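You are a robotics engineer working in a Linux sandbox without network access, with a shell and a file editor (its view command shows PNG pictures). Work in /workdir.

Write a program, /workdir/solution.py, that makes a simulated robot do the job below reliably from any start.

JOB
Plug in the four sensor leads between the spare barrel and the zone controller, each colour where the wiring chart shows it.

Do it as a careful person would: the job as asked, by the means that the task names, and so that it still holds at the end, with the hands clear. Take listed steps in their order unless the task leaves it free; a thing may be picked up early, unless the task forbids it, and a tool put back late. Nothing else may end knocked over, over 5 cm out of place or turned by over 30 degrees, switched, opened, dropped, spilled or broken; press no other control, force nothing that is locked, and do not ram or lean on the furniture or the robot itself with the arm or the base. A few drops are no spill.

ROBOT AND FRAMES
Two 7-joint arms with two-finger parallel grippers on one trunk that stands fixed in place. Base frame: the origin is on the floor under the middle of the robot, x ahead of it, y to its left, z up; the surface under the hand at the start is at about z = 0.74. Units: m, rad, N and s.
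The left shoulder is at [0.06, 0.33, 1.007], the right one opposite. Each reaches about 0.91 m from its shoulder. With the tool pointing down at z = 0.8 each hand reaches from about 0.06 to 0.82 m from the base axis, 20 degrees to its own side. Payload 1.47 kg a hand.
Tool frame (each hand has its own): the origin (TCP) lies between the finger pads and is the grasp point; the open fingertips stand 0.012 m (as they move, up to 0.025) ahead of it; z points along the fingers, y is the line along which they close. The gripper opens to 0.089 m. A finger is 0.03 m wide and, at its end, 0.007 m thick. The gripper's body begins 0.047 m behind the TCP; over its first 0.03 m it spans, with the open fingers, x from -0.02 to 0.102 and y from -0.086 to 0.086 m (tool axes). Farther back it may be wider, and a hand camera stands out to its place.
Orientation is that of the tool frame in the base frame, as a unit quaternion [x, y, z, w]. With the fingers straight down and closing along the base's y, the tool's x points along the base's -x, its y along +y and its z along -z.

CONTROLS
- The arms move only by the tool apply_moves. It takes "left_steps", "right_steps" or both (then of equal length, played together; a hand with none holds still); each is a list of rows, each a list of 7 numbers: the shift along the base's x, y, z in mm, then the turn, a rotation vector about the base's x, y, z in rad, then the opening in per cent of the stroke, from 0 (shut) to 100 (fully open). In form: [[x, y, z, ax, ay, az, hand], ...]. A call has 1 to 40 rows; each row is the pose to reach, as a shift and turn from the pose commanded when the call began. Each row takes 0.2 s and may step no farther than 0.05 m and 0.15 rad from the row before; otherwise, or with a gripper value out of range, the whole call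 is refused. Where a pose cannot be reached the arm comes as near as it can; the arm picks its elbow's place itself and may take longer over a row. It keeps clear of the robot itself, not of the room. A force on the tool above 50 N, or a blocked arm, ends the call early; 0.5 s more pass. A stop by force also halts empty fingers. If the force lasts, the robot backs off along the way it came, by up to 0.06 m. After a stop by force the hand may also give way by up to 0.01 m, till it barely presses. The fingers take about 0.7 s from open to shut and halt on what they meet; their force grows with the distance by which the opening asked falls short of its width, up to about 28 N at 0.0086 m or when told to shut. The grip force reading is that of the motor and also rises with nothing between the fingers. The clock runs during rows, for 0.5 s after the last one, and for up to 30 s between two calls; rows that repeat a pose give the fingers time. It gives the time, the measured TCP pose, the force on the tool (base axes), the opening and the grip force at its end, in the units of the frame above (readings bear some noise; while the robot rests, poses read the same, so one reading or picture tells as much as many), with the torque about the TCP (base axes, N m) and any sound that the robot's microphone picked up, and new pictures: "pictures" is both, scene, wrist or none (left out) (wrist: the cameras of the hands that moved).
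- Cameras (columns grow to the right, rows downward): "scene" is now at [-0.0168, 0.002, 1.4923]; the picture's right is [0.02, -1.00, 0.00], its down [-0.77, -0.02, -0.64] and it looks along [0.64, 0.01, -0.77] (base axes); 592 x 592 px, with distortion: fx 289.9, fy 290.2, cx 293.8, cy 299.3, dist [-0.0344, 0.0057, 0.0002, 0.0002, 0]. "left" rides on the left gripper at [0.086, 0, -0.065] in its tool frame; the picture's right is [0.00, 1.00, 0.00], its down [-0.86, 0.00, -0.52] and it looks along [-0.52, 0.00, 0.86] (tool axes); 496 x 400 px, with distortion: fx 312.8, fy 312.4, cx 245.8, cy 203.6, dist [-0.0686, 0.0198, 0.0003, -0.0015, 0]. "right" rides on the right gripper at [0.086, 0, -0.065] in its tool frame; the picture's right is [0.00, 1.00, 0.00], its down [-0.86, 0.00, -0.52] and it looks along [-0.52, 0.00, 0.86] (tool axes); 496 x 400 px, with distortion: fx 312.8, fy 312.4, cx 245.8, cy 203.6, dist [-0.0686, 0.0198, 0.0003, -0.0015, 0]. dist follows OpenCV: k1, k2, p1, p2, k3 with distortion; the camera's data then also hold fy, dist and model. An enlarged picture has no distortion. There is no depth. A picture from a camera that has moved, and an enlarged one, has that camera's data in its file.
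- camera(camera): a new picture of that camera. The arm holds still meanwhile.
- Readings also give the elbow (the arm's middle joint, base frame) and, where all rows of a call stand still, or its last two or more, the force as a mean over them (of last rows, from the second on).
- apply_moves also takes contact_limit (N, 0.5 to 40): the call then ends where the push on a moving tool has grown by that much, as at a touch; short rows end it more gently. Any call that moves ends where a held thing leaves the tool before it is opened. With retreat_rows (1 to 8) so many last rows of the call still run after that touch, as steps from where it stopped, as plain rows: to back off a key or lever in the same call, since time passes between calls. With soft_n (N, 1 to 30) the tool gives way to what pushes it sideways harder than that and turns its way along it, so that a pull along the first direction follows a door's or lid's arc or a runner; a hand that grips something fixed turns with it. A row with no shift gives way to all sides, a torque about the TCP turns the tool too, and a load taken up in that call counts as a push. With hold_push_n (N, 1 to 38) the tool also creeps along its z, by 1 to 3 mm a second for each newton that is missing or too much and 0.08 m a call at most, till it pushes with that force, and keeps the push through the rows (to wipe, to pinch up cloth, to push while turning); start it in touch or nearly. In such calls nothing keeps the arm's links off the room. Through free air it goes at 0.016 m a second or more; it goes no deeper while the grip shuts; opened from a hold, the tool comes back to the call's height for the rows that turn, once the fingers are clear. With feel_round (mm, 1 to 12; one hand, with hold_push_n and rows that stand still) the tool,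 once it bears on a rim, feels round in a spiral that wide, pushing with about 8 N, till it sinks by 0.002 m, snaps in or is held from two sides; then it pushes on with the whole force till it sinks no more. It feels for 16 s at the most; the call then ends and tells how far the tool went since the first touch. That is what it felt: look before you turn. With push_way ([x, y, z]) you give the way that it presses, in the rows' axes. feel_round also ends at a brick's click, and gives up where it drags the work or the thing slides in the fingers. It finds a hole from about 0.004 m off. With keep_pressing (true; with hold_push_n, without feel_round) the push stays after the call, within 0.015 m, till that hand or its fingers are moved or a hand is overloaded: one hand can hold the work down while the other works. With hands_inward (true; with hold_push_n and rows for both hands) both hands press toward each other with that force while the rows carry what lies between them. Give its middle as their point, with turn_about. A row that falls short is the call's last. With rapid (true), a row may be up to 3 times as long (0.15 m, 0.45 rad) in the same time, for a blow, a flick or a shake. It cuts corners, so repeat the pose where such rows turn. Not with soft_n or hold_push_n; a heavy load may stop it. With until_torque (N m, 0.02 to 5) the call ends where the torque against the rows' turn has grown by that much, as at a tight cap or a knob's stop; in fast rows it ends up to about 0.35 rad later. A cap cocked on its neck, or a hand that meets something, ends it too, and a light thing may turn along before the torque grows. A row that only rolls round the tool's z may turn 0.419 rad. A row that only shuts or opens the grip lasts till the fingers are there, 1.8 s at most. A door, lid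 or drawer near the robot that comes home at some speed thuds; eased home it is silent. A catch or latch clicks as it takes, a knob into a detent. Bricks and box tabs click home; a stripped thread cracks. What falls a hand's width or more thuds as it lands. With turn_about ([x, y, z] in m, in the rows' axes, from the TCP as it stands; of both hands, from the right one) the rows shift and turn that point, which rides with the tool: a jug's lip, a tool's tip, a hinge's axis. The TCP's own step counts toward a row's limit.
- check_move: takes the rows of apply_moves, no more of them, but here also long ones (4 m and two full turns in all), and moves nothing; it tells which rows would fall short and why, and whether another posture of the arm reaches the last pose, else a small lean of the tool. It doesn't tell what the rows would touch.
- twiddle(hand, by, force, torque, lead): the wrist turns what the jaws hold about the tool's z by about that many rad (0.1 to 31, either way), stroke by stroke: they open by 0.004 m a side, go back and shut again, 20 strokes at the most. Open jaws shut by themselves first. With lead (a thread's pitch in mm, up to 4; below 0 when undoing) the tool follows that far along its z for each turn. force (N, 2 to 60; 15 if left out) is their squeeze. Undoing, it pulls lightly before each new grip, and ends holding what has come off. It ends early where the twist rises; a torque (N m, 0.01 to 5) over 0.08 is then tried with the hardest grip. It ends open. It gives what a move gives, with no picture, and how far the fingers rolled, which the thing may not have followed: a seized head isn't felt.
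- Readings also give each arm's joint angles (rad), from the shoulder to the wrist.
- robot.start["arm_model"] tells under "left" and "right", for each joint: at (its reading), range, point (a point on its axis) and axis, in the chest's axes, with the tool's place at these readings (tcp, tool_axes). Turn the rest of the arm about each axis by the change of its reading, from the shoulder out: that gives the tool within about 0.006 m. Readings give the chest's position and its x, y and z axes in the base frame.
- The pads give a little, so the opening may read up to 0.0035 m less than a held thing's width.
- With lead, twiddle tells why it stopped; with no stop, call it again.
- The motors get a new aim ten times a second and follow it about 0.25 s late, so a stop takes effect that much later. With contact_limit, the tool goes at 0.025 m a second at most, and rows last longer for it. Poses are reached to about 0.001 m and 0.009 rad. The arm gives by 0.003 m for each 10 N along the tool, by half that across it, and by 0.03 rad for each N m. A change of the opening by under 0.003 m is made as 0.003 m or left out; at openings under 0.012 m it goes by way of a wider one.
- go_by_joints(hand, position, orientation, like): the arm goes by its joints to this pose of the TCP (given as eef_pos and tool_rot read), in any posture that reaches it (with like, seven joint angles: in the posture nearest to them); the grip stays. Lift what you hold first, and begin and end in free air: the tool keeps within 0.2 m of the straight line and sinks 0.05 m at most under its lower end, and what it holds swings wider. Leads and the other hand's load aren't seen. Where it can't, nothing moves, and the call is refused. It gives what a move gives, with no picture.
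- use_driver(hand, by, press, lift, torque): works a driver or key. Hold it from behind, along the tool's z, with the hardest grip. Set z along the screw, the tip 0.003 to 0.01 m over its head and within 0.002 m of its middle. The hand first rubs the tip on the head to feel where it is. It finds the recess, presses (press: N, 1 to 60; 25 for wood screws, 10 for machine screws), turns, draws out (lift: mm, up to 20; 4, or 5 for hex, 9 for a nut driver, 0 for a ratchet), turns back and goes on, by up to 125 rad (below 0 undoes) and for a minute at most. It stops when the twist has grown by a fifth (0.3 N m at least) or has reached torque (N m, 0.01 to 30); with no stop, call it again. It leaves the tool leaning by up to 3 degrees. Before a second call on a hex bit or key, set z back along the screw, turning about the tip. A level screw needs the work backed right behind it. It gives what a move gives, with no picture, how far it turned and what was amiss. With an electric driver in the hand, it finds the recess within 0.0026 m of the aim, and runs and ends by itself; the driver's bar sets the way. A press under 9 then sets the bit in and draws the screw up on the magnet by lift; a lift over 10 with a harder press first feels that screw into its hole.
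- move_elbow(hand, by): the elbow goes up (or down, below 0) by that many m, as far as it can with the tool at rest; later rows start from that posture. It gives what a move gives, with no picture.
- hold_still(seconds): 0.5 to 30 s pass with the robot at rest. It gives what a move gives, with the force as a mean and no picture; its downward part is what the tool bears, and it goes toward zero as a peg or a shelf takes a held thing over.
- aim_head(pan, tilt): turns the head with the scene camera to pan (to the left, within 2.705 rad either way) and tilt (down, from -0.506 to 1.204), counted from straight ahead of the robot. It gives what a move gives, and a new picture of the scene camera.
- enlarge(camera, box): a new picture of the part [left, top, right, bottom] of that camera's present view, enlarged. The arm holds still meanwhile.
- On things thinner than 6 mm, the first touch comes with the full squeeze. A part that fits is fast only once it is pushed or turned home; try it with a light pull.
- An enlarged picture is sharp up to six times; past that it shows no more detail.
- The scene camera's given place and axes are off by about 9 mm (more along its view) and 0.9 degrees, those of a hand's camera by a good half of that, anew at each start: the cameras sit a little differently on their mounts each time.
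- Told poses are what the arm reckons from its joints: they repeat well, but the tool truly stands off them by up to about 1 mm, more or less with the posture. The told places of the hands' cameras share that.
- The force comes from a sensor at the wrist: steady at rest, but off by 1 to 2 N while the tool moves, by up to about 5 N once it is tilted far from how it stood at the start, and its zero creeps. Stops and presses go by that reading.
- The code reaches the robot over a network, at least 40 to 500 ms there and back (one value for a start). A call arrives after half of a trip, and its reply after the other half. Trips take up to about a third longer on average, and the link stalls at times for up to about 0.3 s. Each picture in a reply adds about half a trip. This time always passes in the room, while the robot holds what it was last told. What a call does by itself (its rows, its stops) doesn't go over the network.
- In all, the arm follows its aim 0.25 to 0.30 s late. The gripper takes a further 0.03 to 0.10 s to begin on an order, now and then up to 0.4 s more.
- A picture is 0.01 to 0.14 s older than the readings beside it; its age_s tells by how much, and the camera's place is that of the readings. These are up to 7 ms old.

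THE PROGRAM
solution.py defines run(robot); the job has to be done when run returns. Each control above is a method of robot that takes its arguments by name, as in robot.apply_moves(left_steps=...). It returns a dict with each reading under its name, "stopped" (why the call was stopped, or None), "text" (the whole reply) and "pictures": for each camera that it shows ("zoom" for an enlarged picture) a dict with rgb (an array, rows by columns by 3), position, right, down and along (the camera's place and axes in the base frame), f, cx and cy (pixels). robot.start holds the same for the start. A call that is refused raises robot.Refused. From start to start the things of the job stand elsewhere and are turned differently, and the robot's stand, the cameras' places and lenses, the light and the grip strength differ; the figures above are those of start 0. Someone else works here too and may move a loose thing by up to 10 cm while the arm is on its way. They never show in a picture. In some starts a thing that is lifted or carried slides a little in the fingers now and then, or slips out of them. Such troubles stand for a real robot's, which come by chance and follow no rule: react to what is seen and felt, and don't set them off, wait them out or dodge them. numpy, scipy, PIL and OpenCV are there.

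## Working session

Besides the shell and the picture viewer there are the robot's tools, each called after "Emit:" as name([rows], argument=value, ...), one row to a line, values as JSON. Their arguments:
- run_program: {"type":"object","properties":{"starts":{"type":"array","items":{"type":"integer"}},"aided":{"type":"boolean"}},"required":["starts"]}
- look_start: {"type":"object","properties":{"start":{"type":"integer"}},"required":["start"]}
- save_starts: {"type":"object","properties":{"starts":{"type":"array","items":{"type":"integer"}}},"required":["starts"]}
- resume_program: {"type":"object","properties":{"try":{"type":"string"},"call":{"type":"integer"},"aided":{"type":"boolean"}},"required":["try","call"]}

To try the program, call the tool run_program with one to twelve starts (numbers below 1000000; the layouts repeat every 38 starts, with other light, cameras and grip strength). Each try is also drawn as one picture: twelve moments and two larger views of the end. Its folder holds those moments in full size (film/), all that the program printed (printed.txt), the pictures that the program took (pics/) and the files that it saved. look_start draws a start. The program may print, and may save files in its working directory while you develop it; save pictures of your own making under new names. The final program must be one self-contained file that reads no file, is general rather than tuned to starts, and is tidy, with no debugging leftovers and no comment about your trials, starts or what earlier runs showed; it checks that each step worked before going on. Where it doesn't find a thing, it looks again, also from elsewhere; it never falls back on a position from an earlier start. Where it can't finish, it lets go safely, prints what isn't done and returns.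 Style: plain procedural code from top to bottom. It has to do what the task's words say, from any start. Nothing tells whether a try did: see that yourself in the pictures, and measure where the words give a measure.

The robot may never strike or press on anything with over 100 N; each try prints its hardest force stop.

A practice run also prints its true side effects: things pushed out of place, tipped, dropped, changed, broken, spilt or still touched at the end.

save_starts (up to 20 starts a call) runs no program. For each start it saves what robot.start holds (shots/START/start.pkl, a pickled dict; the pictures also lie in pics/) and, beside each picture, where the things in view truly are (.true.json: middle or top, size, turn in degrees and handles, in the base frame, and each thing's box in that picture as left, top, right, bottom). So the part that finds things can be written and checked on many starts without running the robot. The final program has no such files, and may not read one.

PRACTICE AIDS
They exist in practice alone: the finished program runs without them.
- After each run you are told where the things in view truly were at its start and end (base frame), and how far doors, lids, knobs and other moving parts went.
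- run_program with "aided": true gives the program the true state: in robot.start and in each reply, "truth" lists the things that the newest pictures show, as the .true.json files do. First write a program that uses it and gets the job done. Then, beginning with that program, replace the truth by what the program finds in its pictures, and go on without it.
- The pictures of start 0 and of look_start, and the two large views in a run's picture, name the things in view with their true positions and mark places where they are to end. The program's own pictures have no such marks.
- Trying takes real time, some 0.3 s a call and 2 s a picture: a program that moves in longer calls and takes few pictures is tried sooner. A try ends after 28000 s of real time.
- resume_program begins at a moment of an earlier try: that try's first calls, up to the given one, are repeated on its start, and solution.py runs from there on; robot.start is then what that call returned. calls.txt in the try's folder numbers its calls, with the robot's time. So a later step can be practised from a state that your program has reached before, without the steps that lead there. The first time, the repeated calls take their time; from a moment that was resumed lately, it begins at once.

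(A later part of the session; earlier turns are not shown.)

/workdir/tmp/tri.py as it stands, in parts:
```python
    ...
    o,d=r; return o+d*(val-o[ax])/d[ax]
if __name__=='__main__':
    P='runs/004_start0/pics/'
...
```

Emit:
run_program(starts=[12,13,14,15,16,17,18,19,20,21,22,23])

```text
start 12: the program ran to its end; ended at 11 s after 10 calls; force stops 0; side effects: none; picture: runs/009_start12/film.png
truly, at the start (base frame, m): red sensor lead middle [0.261, 0.211, 0.743]; red sensor plug middle [0.214, 0.069, 0.746], turned 112.0 degrees; red sensor plug middle [0.257, 0.061, 0.746], turned 167.0 degrees; yellow sensor lead middle [0.324, -0.194, 0.743]; yellow sensor plug middle [0.231, -0.077, 0.746], turned -153.0 degrees; yellow sensor plug middle [0.269, -0.055, 0.746], turned -154.0 degrees; green sensor lead middle [0.353, 0.227, 0.743]; green sensor plug middle [0.363, 0.078, 0.746], turned 160.0 degrees; green sensor plug middle [0.406, 0.087, 0.746], turned 66.0 degrees; white sensor lead middle [0.437, -0.254, 0.743]; white sensor plug middle [0.446, -0.105, 0.746], turned 146.0 degrees; white sensor plug middle [0.489, -0.114, 0.746], turned 20.0 degrees; empty spool middle [0.798, -0.268, 0.963], turned 93.0 degrees; red scrap tray middle [0.325, -0.432, 0.755], turned -90.0 degrees
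truly, at the end (base frame, m): red sensor lead middle [0.261, 0.211, 0.743]; red sensor plug middle [0.214, 0.069, 0.746], turned 112.0 degrees; red sensor plug middle [0.257, 0.061, 0.746], turned 167.0 degrees; yellow sensor lead middle [0.324, -0.194, 0.743]; yellow sensor plug middle [0.231, -0.077, 0.746], turned -153.0 degrees; yellow sensor plug middle [0.269, -0.055, 0.746], turned -154.0 degrees; green sensor lead middle [0.353, 0.227, 0.743]; green sensor plug middle [0.363, 0.078, 0.746], turned 160.0 degrees; green sensor plug middle [0.406, 0.087, 0.746], turned 66.0 degrees; white sensor lead middle [0.437, -0.254, 0.743]; white sensor plug middle [0.446, -0.105, 0.746], turned 146.0 degrees; white sensor plug middle [0.489, -0.114, 0.746], turned 20.0 degrees; red scrap tray middle [0.325, -0.432, 0.755], turned -90.0 degrees

start 13: the program ran to its end; ended at 10 s after 10 calls; force stops 0; side effects: none; picture: runs/009_start13/film.png
truly, at the start (base frame, m): red sensor lead middle [0.263, 0.194, 0.742]; red sensor plug middle [0.284, 0.046, 0.746], turned -164.0 degrees; red sensor plug middle [0.327, 0.059, 0.746], turned -164.0 degrees; yellow sensor lead middle [0.29, -0.202, 0.743]; yellow sensor plug middle [0.324, -0.057, 0.746], turned 155.0 degrees; yellow sensor plug middle [0.365, -0.073, 0.746], turned 154.0 degrees; green sensor lead middle [0.418, 0.19, 0.743]; green sensor plug middle [0.397, 0.043, 0.746], turned 168.0 degrees; green sensor plug middle [0.441, 0.043, 0.746], turned 22.0 degrees; white sensor lead middle [0.431, -0.282, 0.743]; white sensor plug middle [0.444, -0.134, 0.746], turned 156.0 degrees; white sensor plug middle [0.487, -0.144, 0.746], turned 3.0 degrees; red scrap tray middle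 [0.375, -0.482, 0.755], turned -90.0 degrees
truly, at the end (base frame, m): red sensor lead middle [0.263, 0.194, 0.742]; red sensor plug middle [0.284, 0.046, 0.746], turned -164.0 degrees; red sensor plug middle [0.327, 0.059, 0.746], turned -164.0 degrees; yellow sensor lead middle [0.29, -0.202, 0.743]; yellow sensor plug middle [0.324, -0.057, 0.746], turned 155.0 degrees; yellow sensor plug middle [0.365, -0.073, 0.746], turned 154.0 degrees; green sensor lead middle [0.418, 0.19, 0.743]; green sensor plug middle [0.397, 0.043, 0.746], turned 168.0 degrees; green sensor plug middle [0.441, 0.043, 0.746], turned 22.0 degrees; white sensor lead middle [0.431, -0.282, 0.743]; white sensor plug middle [0.444, -0.134, 0.746], turned 156.0 degrees; white sensor plug middle [0.487, -0.144, 0.746], turned 3.0 degrees; red scrap tray middle [0.375, -0.482, 0.755], turned -90.0 degrees

start 14: the program ran to its end; ended at 10 s after 10 calls; force stops 0; side effects: none; picture: runs/009_start14/film.png
truly, at the start (base frame, m): red sensor lead middle [0.36, 0.262, 0.743]; red sensor plug middle [0.294, 0.128, 0.746], turned 103.0 degrees; red sensor plug middle [0.335, 0.114, 0.746], turned 159.0 degrees; yellow sensor lead middle [0.311, -0.136, 0.743]; yellow sensor plug middle [0.326, 0.012, 0.746], turned 162.0 degrees; yellow sensor plug middle [0.369, 0.002, 0.746], turned 161.0 degrees; green sensor lead middle [0.529, 0.315, 0.743]; green sensor plug middle [0.471, 0.178, 0.746], turned -9.0 degrees; green sensor plug middle [0.513, 0.165, 0.746], turned 35.0 degrees; white sensor lead middle [0.432, -0.105, 0.743]; white sensor plug middle [0.474, 0.038, 0.746], turned 144.0 degrees; white sensor plug middle [0.513, 0.019, 0.746],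 turned -9.0 degrees; red scrap tray middle [0.375, -0.382, 0.755], turned -90.0 degrees
truly, at the end (base frame, m): red sensor lead middle [0.36, 0.262, 0.743]; red sensor plug middle [0.294, 0.128, 0.746], turned 103.0 degrees; red sensor plug middle [0.335, 0.114, 0.746], turned 159.0 degrees; yellow sensor lead middle [0.311, -0.136, 0.743]; yellow sensor plug middle [0.326, 0.012, 0.746], turned 162.0 degrees; yellow sensor plug middle [0.369, 0.002, 0.746], turned 161.0 degrees; green sensor lead middle [0.529, 0.315, 0.743]; green sensor plug middle [0.471, 0.178, 0.746], turned -9.0 degrees; green sensor plug middle [0.513, 0.165, 0.746], turned 35.0 degrees; white sensor lead middle [0.432, -0.105, 0.743]; white sensor plug middle [0.474, 0.038, 0.746], turned 144.0 degrees; white sensor plug middle [0.513, 0.019, 0.746], turned -9.0 degrees; red scrap tray middle [0.375, -0.382, 0.755], turned -90.0 degrees; brass die middle [0.41, -0.567, 0.848], turned -90.0 degrees; knurled die nut middle [0.41, -0.567, 0.811], turned -90.0 degrees

start 15: the program ran to its end; ended at 10 s after 10 calls; force stops 0; side effects: none; picture: runs/009_start15/film.png
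truly, at the start (base frame, m): red sensor lead middle [0.367, 0.229, 0.743]; red sensor plug middle [0.302, 0.094, 0.746], turned 104.0 degrees; red sensor plug middle [0.344, 0.081, 0.746], turned 159.0 degrees; yellow sensor lead middle [0.418, -0.276, 0.743]; yellow sensor plug middle [0.327, -0.157, 0.746], turned -155.0 degrees; yellow sensor plug middle [0.366, -0.136, 0.746], turned -156.0 degrees; green sensor lead middle [0.478, 0.236, 0.743]; green sensor plug middle [0.467, 0.087, 0.746], turned 172.0 degrees; green sensor plug middle [0.511, 0.09, 0.746], turned 26.0 degrees; white sensor lead middle [0.473, -0.045, 0.744]; white sensor plug middle [0.517, -0.009, 0.746], turned 30.0 degrees; white sensor plug middle [0.557, 0.013, 0.746], turned -157.0 degrees
truly, at the end (base frame, m): red sensor lead middle [0.367, 0.229, 0.743]; red sensor plug middle [0.302, 0.094, 0.746], turned 104.0 degrees; red sensor plug middle [0.344, 0.081, 0.746], turned 159.0 degrees; yellow sensor lead middle [0.418, -0.276, 0.743]; yellow sensor plug middle [0.327, -0.157, 0.746], turned -155.0 degrees; yellow sensor plug middle [0.366, -0.136, 0.746], turned -156.0 degrees; green sensor lead middle [0.478, 0.236, 0.743]; green sensor plug middle [0.467, 0.087, 0.746], turned 172.0 degrees; green sensor plug middle [0.511, 0.09, 0.746], turned 26.0 degrees; white sensor lead middle [0.473, -0.045, 0.744]; white sensor plug middle [0.517, -0.009, 0.746], turned 30.0 degrees; white sensor plug middle [0.557, 0.013, 0.746], turned -157.0 degrees; red scrap tray middle [0.375, -0.432, 0.755], turned -90.0 degrees

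start 16: the program ran to its end; ended at 10 s after 10 calls; force stops 0; side effects: none; picture: runs/009_start16/film.png
truly, at the start (base frame, m): red sensor lead middle [0.497, 0.246, 0.744]; red sensor plug middle [0.392, 0.139, 0.746], turned -31.0 degrees; red sensor plug middle [0.437, 0.108, 0.747], turned -61.0 degrees; yellow sensor lead middle [0.484, -0.26, 0.743]; yellow sensor plug middle [0.412, -0.13, 0.746], turned -163.0 degrees; yellow sensor plug middle [0.453, -0.114, 0.746], turned -164.0 degrees; green sensor lead middle [0.46, 0.166, 0.743]; green sensor plug middle [0.411, 0.025, 0.746], turned 171.0 degrees; green sensor plug middle [0.459, 0.017, 0.746], turned 172.0 degrees; white sensor lead middle [0.574, -0.096, 0.743]; white sensor plug middle [0.583, 0.053, 0.746], turned 157.0 degrees; white sensor plug middle [0.626, 0.044, 0.746], turned 4.0 degrees; red scrap tray middle [0.475, -0.432, 0.755], turned -90.0 degrees
truly, at the end (base frame, m): red sensor lead middle [0.497, 0.246, 0.744]; red sensor plug middle [0.392, 0.139, 0.746], turned -31.0 degrees; red sensor plug middle [0.437, 0.108, 0.747], turned -61.0 degrees; yellow sensor lead middle [0.484, -0.26, 0.743]; yellow sensor plug middle [0.412, -0.13, 0.746], turned -163.0 degrees; yellow sensor plug middle [0.453, -0.114, 0.746], turned -164.0 degrees; green sensor lead middle [0.46, 0.166, 0.743]; green sensor plug middle [0.411, 0.025, 0.746], turned 171.0 degrees; green sensor plug middle [0.459, 0.017, 0.746], turned 172.0 degrees; white sensor lead middle [0.574, -0.096, 0.743]; white sensor plug middle [0.583, 0.053, 0.746], turned 157.0 degrees; white sensor plug middle [0.626, 0.044, 0.746], turned 4.0 degrees; red scrap tray middle [0.475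, -0.432, 0.755], turned -90.0 degrees

start 17: the program ran to its end; ended at 10 s after 10 calls; force stops 0; side effects: none; picture: runs/009_start17/film.png
truly, at the start (base frame, m): red sensor lead middle [0.329, 0.261, 0.743]; red sensor plug middle [0.257, 0.127, 0.746], turned 120.0 degrees; red sensor plug middle [0.299, 0.117, 0.747], turned 169.0 degrees; yellow sensor lead middle [0.27, -0.261, 0.743]; yellow sensor plug middle [0.23, -0.116, 0.747], turned -114.0 degrees; yellow sensor plug middle [0.275, -0.112, 0.747], turned -110.0 degrees; green sensor lead middle [0.335, 0.269, 0.745]; green sensor plug middle [0.376, 0.126, 0.746], turned -155.0 degrees; green sensor plug middle [0.415, 0.143, 0.746], turned -160.0 degrees; white sensor lead middle [0.302, -0.089, 0.743]; white sensor plug middle [0.359, 0.048, 0.746], turned -18.0 degrees; white sensor plug middle [0.397, 0.025, 0.746], turned 26.0 degrees
truly, at the end (base frame, m): red sensor lead middle [0.329, 0.261, 0.743]; red sensor plug middle [0.257, 0.127, 0.746], turned 120.0 degrees; red sensor plug middle [0.299, 0.117, 0.747], turned 169.0 degrees; yellow sensor lead middle [0.27, -0.261, 0.743]; yellow sensor plug middle [0.23, -0.116, 0.747], turned -114.0 degrees; yellow sensor plug middle [0.275, -0.112, 0.747], turned -110.0 degrees; green sensor lead middle [0.335, 0.269, 0.745]; green sensor plug middle [0.376, 0.126, 0.746], turned -155.0 degrees; green sensor plug middle [0.415, 0.143, 0.746], turned -160.0 degrees; white sensor lead middle [0.302, -0.089, 0.743]; white sensor plug middle [0.359, 0.048, 0.746], turned -18.0 degrees; white sensor plug middle [0.397, 0.025, 0.746], turned 26.0 degrees; red scrap tray middle [0.325, -0.432, 0.755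], turned -90.0 degrees

start 18: the program ran to its end; ended at 12 s after 10 calls; force stops 0; side effects: none; picture: runs/009_start18/film.png
truly, at the start (base frame, m): red sensor lead middle [0.371, 0.193, 0.743]; red sensor plug middle [0.319, 0.053, 0.746], turned 109.0 degrees; red sensor plug middle [0.362, 0.043, 0.746], turned 165.0 degrees; yellow sensor lead middle [0.406, -0.295, 0.743]; yellow sensor plug middle [0.32, -0.173, 0.746], turned -157.0 degrees; yellow sensor plug middle [0.36, -0.154, 0.746], turned -158.0 degrees; green sensor lead middle [0.53, 0.171, 0.743]; green sensor plug middle [0.464, 0.037, 0.746], turned 150.0 degrees; green sensor plug middle [0.507, 0.024, 0.746], turned 4.0 degrees; white sensor lead middle [0.531, -0.306, 0.743]; white sensor plug middle [0.503, -0.174, 0.746], turned -160.0 degrees; white sensor plug middle [0.542, -0.155, 0.746], turned 31.0 degrees
truly, at the end (base frame, m): red sensor lead middle [0.371, 0.193, 0.743]; red sensor plug middle [0.319, 0.053, 0.746], turned 109.0 degrees; red sensor plug middle [0.362, 0.043, 0.746], turned 165.0 degrees; yellow sensor lead middle [0.406, -0.295, 0.743]; yellow sensor plug middle [0.32, -0.173, 0.746], turned -157.0 degrees; yellow sensor plug middle [0.36, -0.154, 0.746], turned -158.0 degrees; green sensor lead middle [0.53, 0.171, 0.743]; green sensor plug middle [0.464, 0.037, 0.746], turned 150.0 degrees; green sensor plug middle [0.507, 0.024, 0.746], turned 4.0 degrees; white sensor lead middle [0.531, -0.306, 0.743]; white sensor plug middle [0.503, -0.174, 0.746], turned -160.0 degrees; white sensor plug middle [0.542, -0.155, 0.746], turned 31.0 degrees; red scrap tray middle [0.375, -0.482, 0.755], turned -90.0 degrees

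start 19: the program ran to its end; ended at 10 s after 10 calls; force stops 0; side effects: none; picture: runs/009_start19/film.png
truly, at the start (base frame, m): red sensor lead middle [0.323, 0.195, 0.743]; red sensor plug middle [0.25, 0.064, 0.746], turned 100.0 degrees; red sensor plug middle [0.291, 0.049, 0.746], turned 156.0 degrees; yellow sensor lead middle [0.239, -0.177, 0.743]; yellow sensor plug middle [0.244, -0.029, 0.746], turned 166.0 degrees; yellow sensor plug middle [0.287, -0.036, 0.746], turned 165.0 degrees; green sensor lead middle [0.468, 0.297, 0.743]; green sensor plug middle [0.429, 0.161, 0.746], turned 121.0 degrees; green sensor plug middle [0.47, 0.145, 0.746], turned 79.0 degrees; white sensor lead middle [0.384, -0.239, 0.743]; white sensor plug middle [0.349, -0.095, 0.746], turned 174.0 degrees; white sensor plug middle [0.393, -0.09, 0.746], turned 21.0 degrees
truly, at the end (base frame, m): red sensor lead middle [0.323, 0.195, 0.743]; red sensor plug middle [0.25, 0.064, 0.746], turned 100.0 degrees; red sensor plug middle [0.291, 0.049, 0.746], turned 156.0 degrees; yellow sensor lead middle [0.239, -0.177, 0.743]; yellow sensor plug middle [0.244, -0.029, 0.746], turned 166.0 degrees; yellow sensor plug middle [0.287, -0.036, 0.746], turned 165.0 degrees; green sensor lead middle [0.468, 0.297, 0.743]; green sensor plug middle [0.429, 0.161, 0.746], turned 121.0 degrees; green sensor plug middle [0.47, 0.145, 0.746], turned 79.0 degrees; white sensor lead middle [0.384, -0.239, 0.743]; white sensor plug middle [0.349, -0.095, 0.746], turned 174.0 degrees; white sensor plug middle [0.393, -0.09, 0.746], turned 21.0 degrees; red scrap tray middle [0.325, -0.432, 0.755], turned -90.0 degrees

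start 20: the program ran to its end; ended at 12 s after 10 calls; force stops 0; side effects: none; picture: runs/009_start20/film.png
truly, at the start (base frame, m): red sensor lead middle [0.289, 0.172, 0.743]; red sensor plug middle [0.331, 0.028, 0.746], turned -178.0 degrees; red sensor plug middle [0.37, 0.047, 0.746], turned -158.0 degrees; yellow sensor lead middle [0.305, -0.282, 0.743]; yellow sensor plug middle [0.302, -0.133, 0.746], turned 169.0 degrees; yellow sensor plug middle [0.346, -0.139, 0.746], turned 168.0 degrees; green sensor lead middle [0.519, 0.135, 0.743]; green sensor plug middle [0.462, 0.002, 0.746], turned 131.0 degrees; green sensor plug middle [0.502, -0.016, 0.746], turned 57.0 degrees; white sensor lead middle [0.517, -0.366, 0.743]; white sensor plug middle [0.461, -0.236, 0.746], turned -159.0 degrees; white sensor plug middle [0.5, -0.215, 0.746], turned 39.0 degrees
truly, at the end (base frame, m): red sensor lead middle [0.289, 0.172, 0.743]; red sensor plug middle [0.331, 0.028, 0.746], turned -178.0 degrees; red sensor plug middle [0.37, 0.047, 0.746], turned -158.0 degrees; yellow sensor lead middle [0.305, -0.282, 0.743]; yellow sensor plug middle [0.302, -0.133, 0.746], turned 169.0 degrees; yellow sensor plug middle [0.346, -0.139, 0.746], turned 168.0 degrees; green sensor lead middle [0.519, 0.135, 0.743]; green sensor plug middle [0.462, 0.002, 0.746], turned 131.0 degrees; green sensor plug middle [0.502, -0.016, 0.746], turned 57.0 degrees; white sensor lead middle [0.517, -0.366, 0.743]; white sensor plug middle [0.461, -0.236, 0.746], turned -159.0 degrees; white sensor plug middle [0.5, -0.215, 0.746], turned 39.0 degrees; red scrap tray middle [0.375, -0.532, 0.755], turned -90.0 degrees

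start 21: the program ran to its end; ended at 17 s after 10 calls; force stops 0; side effects: none; picture: runs/009_start21/film.png
truly, at the start (base frame, m): red sensor lead middle [0.378, 0.303, 0.743]; red sensor plug middle [0.416, 0.159, 0.746], turned -162.0 degrees; red sensor plug middle [0.456, 0.176, 0.746], turned -159.0 degrees; yellow sensor lead middle [0.39, -0.141, 0.743]; yellow sensor plug middle [0.371, 0.009, 0.746], turned 174.0 degrees; yellow sensor plug middle [0.401, 0.005, 0.746], turned 175.0 degrees; green sensor lead middle [0.53, 0.354, 0.743]; green sensor plug middle [0.551, 0.206, 0.746], turned -176.0 degrees; green sensor plug middle [0.593, 0.219, 0.746], turned 38.0 degrees; white sensor lead middle [0.461, -0.037, 0.744]; white sensor plug middle [0.517, 0.101, 0.746], turned 152.0 degrees; white sensor plug middle [0.556, 0.079, 0.746], turned 152.0 degrees; red scrap tray middle [0.475, -0.332, 0.755], turned -90.0 degrees
truly, at the end (base frame, m): red sensor lead middle [0.378, 0.303, 0.743]; red sensor plug middle [0.416, 0.159, 0.746], turned -162.0 degrees; red sensor plug middle [0.456, 0.176, 0.746], turned -159.0 degrees; yellow sensor lead middle [0.39, -0.141, 0.743]; yellow sensor plug middle [0.371, 0.009, 0.746], turned 174.0 degrees; yellow sensor plug middle [0.401, 0.005, 0.746], turned 175.0 degrees; green sensor lead middle [0.53, 0.354, 0.743]; green sensor plug middle [0.551, 0.206, 0.746], turned -176.0 degrees; green sensor plug middle [0.593, 0.219, 0.746], turned 38.0 degrees; white sensor lead middle [0.461, -0.037, 0.744]; white sensor plug middle [0.517, 0.101, 0.746], turned 152.0 degrees; white sensor plug middle [0.556, 0.079, 0.746], turned 152.0 degrees; red scrap tray middle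 [0.475, -0.332, 0.755], turned -90.0 degrees; knurled die nut middle [0.51, -0.517, 0.811], turned -90.0 degrees

start 22: the program ran to its end; ended at 13 s after 10 calls; force stops 0; side effects: none; picture: runs/009_start22/film.png
truly, at the start (base frame, m): red sensor lead middle [0.524, 0.29, 0.743]; red sensor plug middle [0.484, 0.146, 0.746], turned 104.0 degrees; red sensor plug middle [0.527, 0.141, 0.746], turned 171.0 degrees; yellow sensor lead middle [0.463, -0.201, 0.743]; yellow sensor plug middle [0.375, -0.081, 0.746], turned -155.0 degrees; yellow sensor plug middle [0.413, -0.06, 0.746], turned -156.0 degrees; green sensor lead middle [0.559, 0.128, 0.743]; green sensor plug middle [0.599, -0.015, 0.746], turned -169.0 degrees; green sensor plug middle [0.639, 0.003, 0.746], turned 169.0 degrees; white sensor lead middle [0.544, -0.325, 0.743]; white sensor plug middle [0.548, -0.179, 0.746], turned 162.0 degrees; white sensor plug middle [0.592, -0.185, 0.746], turned 31.0 degrees; red scrap tray middle [0.475, -0.482, 0.755], turned -90.0 degrees
truly, at the end (base frame, m): red sensor lead middle [0.524, 0.29, 0.743]; red sensor plug middle [0.484, 0.146, 0.746], turned 104.0 degrees; red sensor plug middle [0.527, 0.141, 0.746], turned 171.0 degrees; yellow sensor lead middle [0.463, -0.201, 0.743]; yellow sensor plug middle [0.375, -0.081, 0.746], turned -155.0 degrees; yellow sensor plug middle [0.413, -0.06, 0.746], turned -156.0 degrees; green sensor lead middle [0.559, 0.128, 0.743]; green sensor plug middle [0.599, -0.015, 0.746], turned -169.0 degrees; green sensor plug middle [0.639, 0.003, 0.746], turned 169.0 degrees; white sensor lead middle [0.544, -0.325, 0.743]; white sensor plug middle [0.548, -0.179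, 0.746], turned 162.0 degrees; white sensor plug middle [0.592, -0.185, 0.746], turned 31.0 degrees; red scrap tray middle [0.475, -0.482, 0.755], turned -90.0 degrees

start 23: the program ran to its end; ended at 13 s after 10 calls; force stops 0; side effects: none; picture: runs/009_start23/film.png
truly, at the start (base frame, m): red sensor lead middle [0.218, 0.145, 0.743]; red sensor plug middle [0.24, -0.003, 0.747], turned -165.0 degrees; red sensor plug middle [0.282, 0.01, 0.747], turned -165.0 degrees; yellow sensor lead middle [0.287, -0.364, 0.743]; yellow sensor plug middle [0.266, -0.214, 0.746], turned 174.0 degrees; yellow sensor plug middle [0.309, -0.22, 0.746], turned 0.0 degrees; green sensor lead middle [0.409, 0.111, 0.743]; green sensor plug middle [0.334, -0.018, 0.746], turned 146.0 degrees; green sensor plug middle [0.375, -0.034, 0.746], turned -1.0 degrees; white sensor lead middle [0.357, -0.334, 0.743]; white sensor plug middle [0.383, -0.19, 0.746], turned -14.0 degrees; white sensor plug middle [0.425, -0.2, 0.746], turned 153.0 degrees; red scrap tray middle [0.325, -0.549, 0.755], turned -80.0 degrees
truly, at the end (base frame, m): red sensor lead middle [0.218, 0.145, 0.743]; red sensor plug middle [0.24, -0.003, 0.747], turned -165.0 degrees; red sensor plug middle [0.282, 0.01, 0.747], turned -165.0 degrees; yellow sensor lead middle [0.287, -0.364, 0.743]; yellow sensor plug middle [0.266, -0.214, 0.746], turned 174.0 degrees; yellow sensor plug middle [0.309, -0.22, 0.746], turned 0.0 degrees; green sensor lead middle [0.409, 0.111, 0.743]; green sensor plug middle [0.334, -0.018, 0.746], turned 146.0 degrees; green sensor plug middle [0.375, -0.034, 0.746], turned -1.0 degrees; white sensor lead middle [0.357, -0.334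, 0.743]; white sensor plug middle [0.383, -0.19, 0.746], turned -14.0 degrees; white sensor plug middle [0.425, -0.2, 0.746], turned 153.0 degrees; red scrap tray middle [0.325, -0.549, 0.755], turned -80.0 degrees; red tape gun middle [0.389, 0.562, 0.769], turned 5.0 degrees
```

```bash
cd /workdir
cat > tmp/data.py <<'E'
import json, glob, numpy as np, cv2, os, pickle
def load(f):
    c=json.load(open(f[:-4]+'.json')); c={k:(np.array(v,float) if isinstance(v,list) else v) for k,v in c.items()}
    c['rgb']=cv2.imread(f)[...,::-1].copy(); return c
def survey(s):
    return [d for d in sorted(glob.glob(f'/workdir/runs/0*_start{s}')) if int(os.path.basename(d)[:3]) in (8,9)][0]+'/pics/'
def things(s):
    T={}
    for c in ('scene','left','right'):
        for t in json.load(open(f'/workdir/shots/{s}/pics/000_{c}.true.json'))['things']: T[(t['name'],tuple(t['centre']))]=t
    return list(T.values())
def tile(ims,nc,out,scale=1):
    H=max(i.shape[0] for i in ims); W=max(i.shape[1] for i in ims); nr=(len(ims)+nc-1)//nc
    M=np.zeros((nr*H,nc*W,3),np.uint8)
    for k,i in enumerate(ims):
        if i.ndim==2: i=np.dstack([i]*3)
        r,c=divmod(k,nc); M[r*H:r*H+i.shape[0],c*W:c*W+i.shape[1]]=i
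    if scale!=1: M=cv2.resize(M,None,fx=scale,fy=scale,interpolation=cv2.INTER_AREA)
    cv2.imwrite(out,M[...,::-1])
E
cd tmp; python3 -c "
from data import *
ims=[]
for s in (0,5,13,17):
    p=survey(s)
    a=load(p+'008_zoom.png')['rgb'][200:394,0:150]; b=load(p+'010_left.png')['rgb'][206:400,150:345]
    ims.append(cv2.resize(np.hstack([a,b]),None,fx=2.2,fy=2.2,interpolation=cv2.INTER_CUBIC))
tile(ims,2,'a.png')
print(open(p+'008_zoom.json').read(), open(p+'007_left.json').read())
"
```

```text
Traceback (most recent call last):
  File "<string>", line 6, in <module>
    a=load(p+'008_zoom.png')['rgb'][200:394,0:150]; b=load(p+'010_left.png')['rgb'][206:400,150:345]
                                                      ~~~~^^^^^^^^^^^^^^^^^^
  File "/workdir/tmp/data.py", line 3, in load
    c=json.load(open(f[:-4]+'.json')); c={k:(np.array(v,float) if isinstance(v,list) else v) for k,v in c.items()}
                ~~~~^^^^^^^^^^^^^^^^
FileNotFoundError: [Errno 2] No such file or directory: '/workdir/runs/008_start0/pics/010_left.json'
```

View /workdir/tmp/a.png

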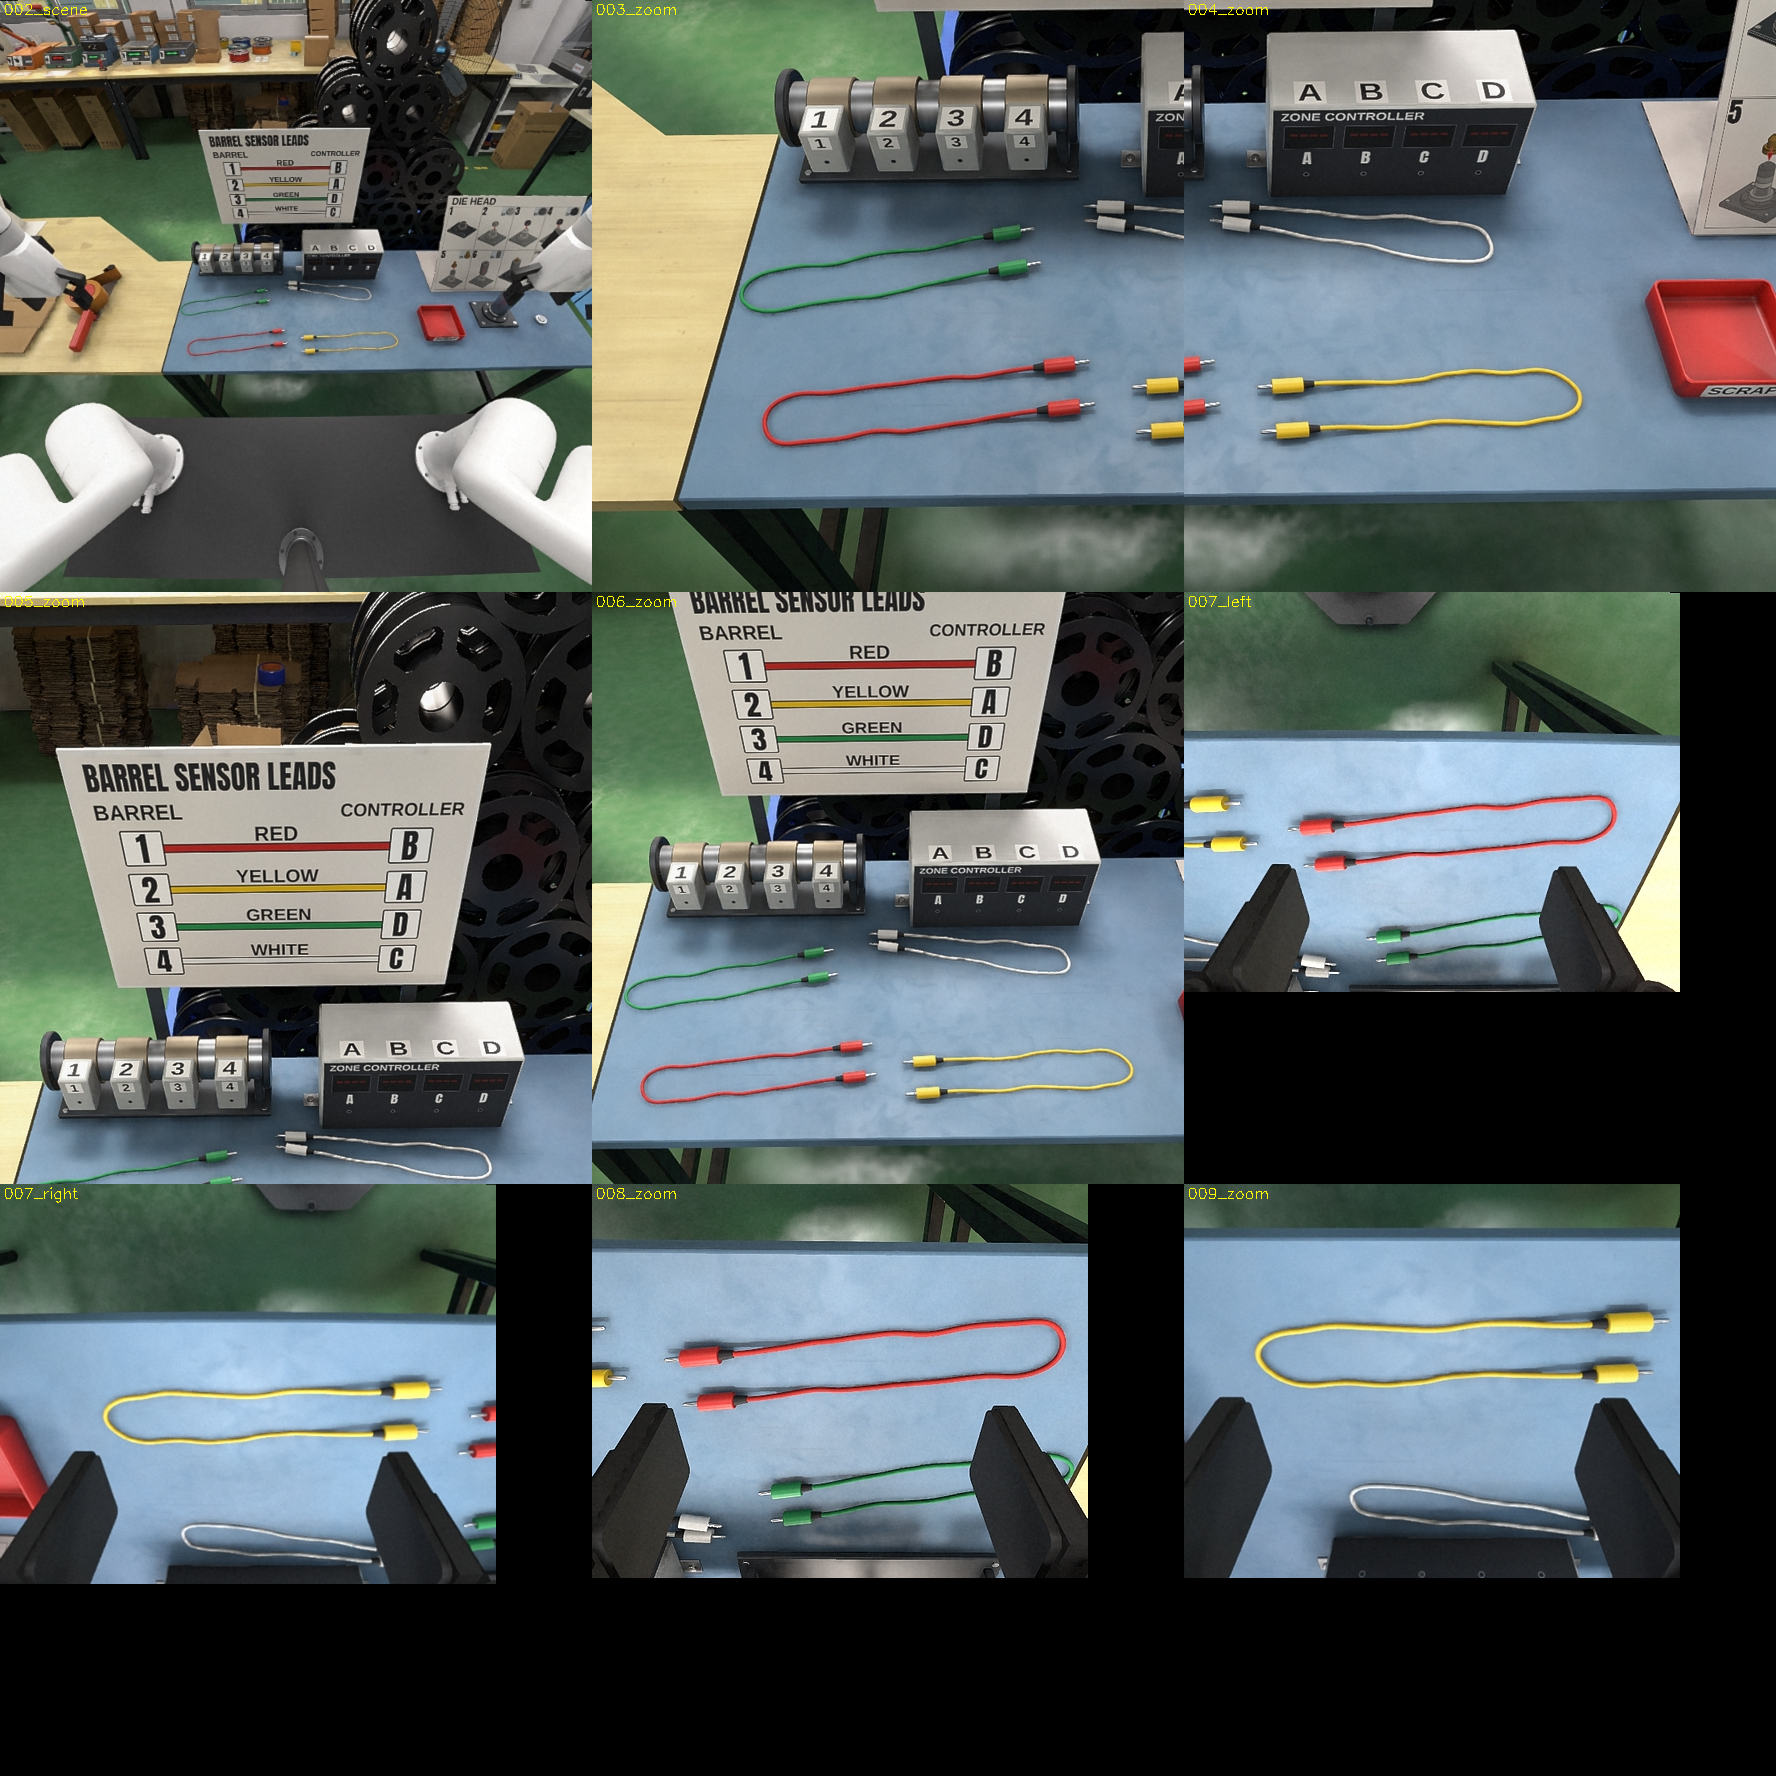

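```bash
cd /workdir/tmp; cat >> data.py <<'E'
def pics(s):
    p=survey(s); z=sorted(glob.glob(p+'*_zoom.png')); l=sorted(glob.glob(p+'*_left.png')); r=sorted(glob.glob(p+'*_right.png')); sc=sorted(glob.glob(p+'*_scene.png'))
    return dict(tl=z[0],tr=z[1],chart=z[2],over=z[3],zleft=z[4],zright=z[5],left=l[1],right=r[1],left2=l[2],right2=r[2],scene=sc[1])
E
python3 -c "
from data import *
ims=[]
for s in (0,17):
    p=pics(s)
    a=load(p['zleft'])['rgb'][200:394,0:150]; b=load(p['left2'])['rgb'][206:400,150:345]
    ims.append(cv2.resize(np.hstack([a,b]),None,fx=2.2,fy=2.2,interpolation=cv2.INTER_CUBIC))
tile(ims,2,'a.png')
print(open(p['zleft'][:-4]+'.json').read())
"
```

```text
{"position": [0.203, 0.1502, 0.9642], "right": [-0.0003, 1.0, 0.0016], "down": [0.8567, -0.0005, 0.5159], "along": [0.5159, 0.0016, -0.8567], "f": 374.5, "cx": 243.9, "cy": 135.7, "age_s": 0.046}
```

View /workdir/tmp/a.png

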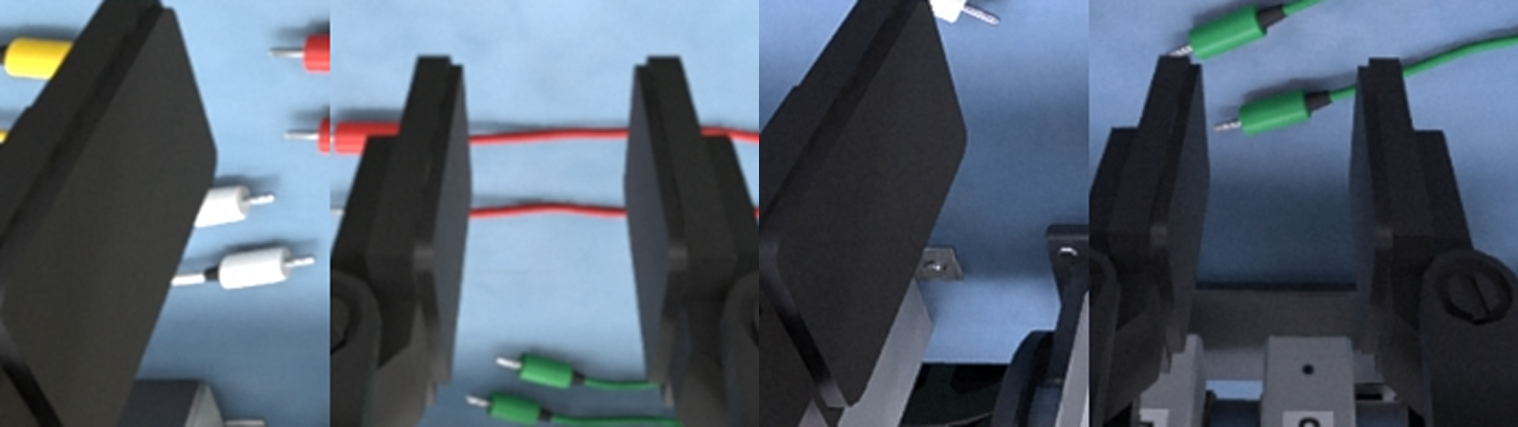

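```bash
cd /workdir/tmp; python3 -c "
from data import *
from scipy.spatial.transform import Rotation as Rot
import re
for s in range(0,38,4):
    d=pickle.load(open(f'/workdir/shots/{s}/start.pkl','rb')); o=[]
    for h in ('left','right'):
        R=Rot.from_quat(d[h+'_tool_rot']).as_matrix(); c=d['pictures'][h]
        o.append((np.round(R.T@(c['position']-d[h+'_eef_pos'])*1000,1),np.round(R.T@c['along'],4),c['f'],c['cx'],c['cy']))
    print(s,*o[0],*o[1])
"; grep -n "left_eef_pos\|left_tool_rot" ../runs/004_start0/printed.txt; cat ../runs/004_start0/pics/006_left.json; echo;  cat ../runs/004_start0/pics/007_zoom.json
```

```text
0 [ 86.5  -0.4 -65. ] [-5.176e-01  3.000e-04  8.556e-01] 312.8 245.8 203.6 [ 86.6   0.8 -63.7] [-5.175e-01 -2.000e-04  8.557e-01] 312.8 245.8 203.6
4 [ 86.2   0.4 -64.9] [-5.151e-01  5.000e-04  8.572e-01] 312.8 245.8 203.6 [ 85.8  -0.1 -64. ] [-5.163e-01 -3.000e-04  8.564e-01] 312.8 245.8 203.6
8 [ 86.3  -0.4 -65.1] [-5.162e-01  1.000e-04  8.565e-01] 312.8 245.8 203.6 [ 86.6   0.4 -63.4] [-5.163e-01  5.000e-04  8.564e-01] 312.8 245.8 203.6
12 [ 87.9   0.  -64.1] [-5.170e-01  3.000e-04  8.559e-01] 312.8 245.8 203.6 [ 86.8  -0.2 -63.7] [-0.5173  0.0022  0.8558] 312.8 245.8 203.6
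16 [ 86.7   0.4 -65.1] [-5.179e-01 -1.000e-04  8.555e-01] 312.8 245.8 203.6 [ 85.9   0.6 -63.7] [-5.17e-01 -5.00e-04  8.56e-01] 312.8 245.8 203.6
20 [ 86.   -0.4 -65. ] [-0.5175 -0.0011  0.8557] 312.8 245.8 203.6 [ 86.9   0.  -63.7] [-0.5167 -0.0009  0.8562] 312.8 245.8 203.6
24 [ 85.9   0.  -65.2] [-5.161e-01  7.000e-04  8.565e-01] 312.8 245.8 203.6 [ 87.1  -0.4 -64.1] [-0.516   0.0014  0.8566] 312.8 245.8 203.6
28 [ 86.3   0.3 -65. ] [-5.179e-01  2.000e-04  8.555e-01] 312.8 245.8 203.6 [ 85.7  -0.3 -64.1] [-0.5168  0.0012  0.856 ] 312.8 245.8 203.6
32 [ 86.6  -0.3 -64.8] [-0.5168  0.001   0.8561] 312.8 245.8 203.6 [ 86.2   0.8 -63.9] [-0.5176  0.0012  0.8556] 312.8 245.8 203.6
36 [ 86.2  -0.7 -64.7] [-0.518  -0.0015  0.8554] 312.8 245.8 203.6 [ 86.8   0.1 -63.8] [-0.5179 -0.0016  0.8555] 312.8 245.8 203.6
14:left_eef_pos: [0.3498, 0.4203, 1.0999]
15:left_tool_rot: [-0.001, 1.0, -0.001, 0.0]
40:left_eef_pos: [0.6206, 0.2296, 0.8304]
41:left_tool_rot: [0.0, 1.0, 0.001, -0.001]
61:left_eef_pos: [0.62, 0.2298, 0.8292]
62:left_tool_rot: [0.0, 1.0, 0.001, 0.0]
82:left_eef_pos: [0.62, 0.2299, 0.8292]
83:left_tool_rot: [0.0, 1.0, 0.001, 0.0]
{"position": [0.5342, 0.2288, 0.8955], "right": [-0.0013, 1.0, 0.0017], "down": [0.8565, 0.0002, 0.5161], "along": [0.5161, 0.0022, -0.8565], "f": 312.8, "cx": 245.8, "cy": 203.6, "fy": 312.4, "dist": [-0.0686, 0.0198, 0.0003, -0.0015, 0], "model": "radial", "age_s": 0.023}
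{"position": [0.5341, 0.2289, 0.8951], "right": [-0.0016, 1.0, 0.0013], "down": [0.8552, 0.0007, 0.5183], "along": [0.5183, 0.0019, -0.8552], "f": 478.0, "cx": 248.5, "cy": 83.0, "age_s": 0.038}
```

```bash
cd /workdir/tmp; cat > fing.py <<'E'
from data import *
from scipy.spatial.transform import Rotation as Rot
from scipy.optimize import least_squares
from scipy import ndimage as ndi
R0=np.array([[0,1,0],[-0.8560,0,-0.5170],[-0.5170,0,0.8560]]); t0=np.array([0.0863,0,-0.0645])
def pix(c,Q):
    x,y=Q[...,0]/Q[...,2],Q[...,1]/Q[...,2]
    if 'dist' in c:
        k1,k2,p1,p2,k3=c['dist']; r=x*x+y*y; g=1+r*(k1+r*(k2+r*k3))
        x,y=x*g+2*p1*x*y+p2*(r+2*x*x),y*g+p1*(r+2*y*y)+2*p2*x*y
    return np.stack([c['cx']+c['f']*x,c['cy']+c.get('fy',c['f'])*y],-1)
def segs(m,op):
    ya,e1,dz,xb,e2,zo,zc,xa=m
    zt=zo if op>0.06 else zc; h=op/2; P=[];D=[];N=[]
    for s in (1,-1):
        for a,b,n,k in (((xa,h+ya,zt-.015),(xa,h+ya,zt-.002),(0,1,0),8),((xa,h+.003,zt),(xa,h+.006,zt),(0,0,1),5),((.011,h+e1,zt-dz),(-.011,h+e1,zt-dz),(0,-1,0),10),((-xb,h+e2,zt-.005),(-xb,h+e2,zt-.028),(0,-1,0),10)):
            a,b,n=[np.array(v,float)*[1,s,1] for v in (a,b,n)]
            for t in np.linspace(0,1,k): P.append(a+t*(b-a)); D.append((b-a)/np.linalg.norm(b-a)); N.append(n)
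    return np.array(P),np.array(D),np.array(N)
def pr(c,e,P): return pix(c,(P-t0-e[:3])@(Rot.from_rotvec(e[3:]).as_matrix()@R0).T)
def samp(g,uv): return ndi.map_coordinates(g,[uv[...,1],uv[...,0]],order=1,mode='nearest')
def normals(c,e,P,D,N):
    u=pr(c,e,P); d=pr(c,e,P+D*1e-3)-u; n=np.stack([d[:,1],-d[:,0]],1); n/=np.linalg.norm(n,axis=1)[:,None]
    return u,n*np.sign(np.sum(n*(pr(c,e,P+N*1e-3)-u),1))[:,None]
def edges(c,e,m,op,W):
    P,D,N=segs(m,op); u,n=normals(c,e,P,D,N); t=np.arange(-W,W+.01,.25)
    q=u[:,None]+t[None,:,None]*n[:,None]; g=c['g']
    r=samp(g,q+n[:,None]*.8)-samp(g,q-n[:,None]*.8)
    k=r.argmax(1); mx=r.max(1); w=np.clip(r-.6*mx[:,None],0,None)*(abs(t[None]-t[k][:,None])<2); tt=(w*t).sum(1)/(w.sum(1)+1e-9)
    return u+tt[:,None]*n,n,(mx>.3*np.median(mx))&(u[:,1]<395)
def fit(cs,m,e=None):
    if e is None:
        G=np.stack(np.meshgrid(*[np.arange(-.010,.0101,.001)]*3),-1).reshape(-1,3); sc=0
        for c,op in cs:
            P,D,N=segs(m,op); u,n=normals(c,np.zeros(6),P,D,N); U=pix(c,(P[None]-t0-G[:,None])@R0.T)
            sc=sc+np.clip(samp(c['g'],U+3*n)-samp(c['g'],U-3*n),-50,50).sum(1)
        e=np.r_[G[sc.argmax()],0,0,0]
    for W in (6,4,3):
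        E=[edges(c,e,m,op,W) for c,op in cs]
        f=lambda e: res(cs,E,m,e)
        r=least_squares(f,e,loss='cauchy',f_scale=1.0,x_scale=[1e-3]*3+[.01]*3); e=r.x
    return e,E,r.fun
def res(cs,E,m,e):
    return np.concatenate([np.sum((pr(c,e,segs(m,op)[0])-q)*n,1)[ok]/.4 for (c,op),(q,n,ok) in zip(cs,E)]+[e[:3]/.004,e[3:]/.007])
if __name__=='__main__':
    m=np.array([.007,0,.001,.015,0,.012,.0249,.015]); A=[]
    for s in range(24):
        p=pics(s)
        for h in ('left','right'):
            cs=[(load(p[h]),.0888),(load(p[h+'2']),.0267)]
            for c,_ in cs: c['g']=cv2.GaussianBlur(c['rgb'].max(2).astype(np.float32),(0,0),.6)
            A.append([s,h,cs,None,None])
    for it in range(3):
        for a in A: a[3],a[4],a_r=fit(a[2],m,a[3])
        n=len(A)
        def F(x):
            mm=x[:8]; return np.concatenate([res(a[2],a[4],mm,x[8+6*i:14+6*i]) for i,a in enumerate(A)]+[[(mm[6]-.0249)/1e-5,(mm[7]-.015)/.001]])
        from scipy.sparse import lil_matrix
        x0=np.r_[m,np.concatenate([a[3] for a in A])]; L=[len(res(a[2],a[4],m,a[3])) for a in A]; Sp=lil_matrix((sum(L)+2,len(x0))); Sp[:,:8]=1; o=0
        for i,l in enumerate(L): Sp[o:o+l,8+6*i:14+6*i]=1; o+=l
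        r=least_squares(F,x0,jac_sparsity=Sp,loss='cauchy',x_scale=1e-3,max_nfev=15); m=r.x[:8]
        for i,a in enumerate(A): a[3]=r.x[8+6*i:14+6*i]
        print(np.round(m*1000,2),np.median(abs(r.fun))*.4)
    Es=np.array([a[3] for a in A]); Es=np.c_[Es[:,:3]*1000,np.degrees(Es[:,3:])]
    print('left',Es[::2].mean(0).round(2),'right',Es[1::2].mean(0).round(2),'sd',Es.std(0).round(2),'max',abs(Es).max(0).round(2))
    pickle.dump((m,{(a[0],a[1]):a[3] for a in A}),open('fing.pkl','wb'))
    ims=[]
    for a in (A[0],A[35]):
        for c,op in a[2]:
            im=cv2.resize(c['rgb'][220:],None,fx=2,fy=2)
            for u in pr(c,a[3],segs(m,op)[0]): cv2.circle(im,(int(u[0]*2+1),int((u[1]-220)*2+1)),1,(255,255,0),-1)
            ims.append(im)
    tile(ims,2,'a.png',.8)
E
time python3 fing.py
```

```text
[ 7.060e+00 -2.000e-02  8.700e-01  1.527e+01  1.000e-01  1.201e+01
  2.470e+01  1.496e+01] 0.1783216334113372
[ 7.100e+00 -2.000e-02  6.800e-01  1.539e+01  1.400e-01  1.199e+01
  2.461e+01  1.494e+01] 0.1567291739691229
[ 7.12  0.03  0.29 15.45  0.18 11.91 24.52 14.93] 0.15952148090642393
left [-0.23  0.23 -1.74 -0.08 -0.11  0.02] right [-0.94  0.5   0.26 -0.25  0.03 -0.04] sd [4.03 3.11 5.72 0.4  0.32 0.29] max [9.97 8.11 9.71 1.12 0.68 0.74]
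real	1m1.407s
user	0m59.370s
sys	0m0.746s
```

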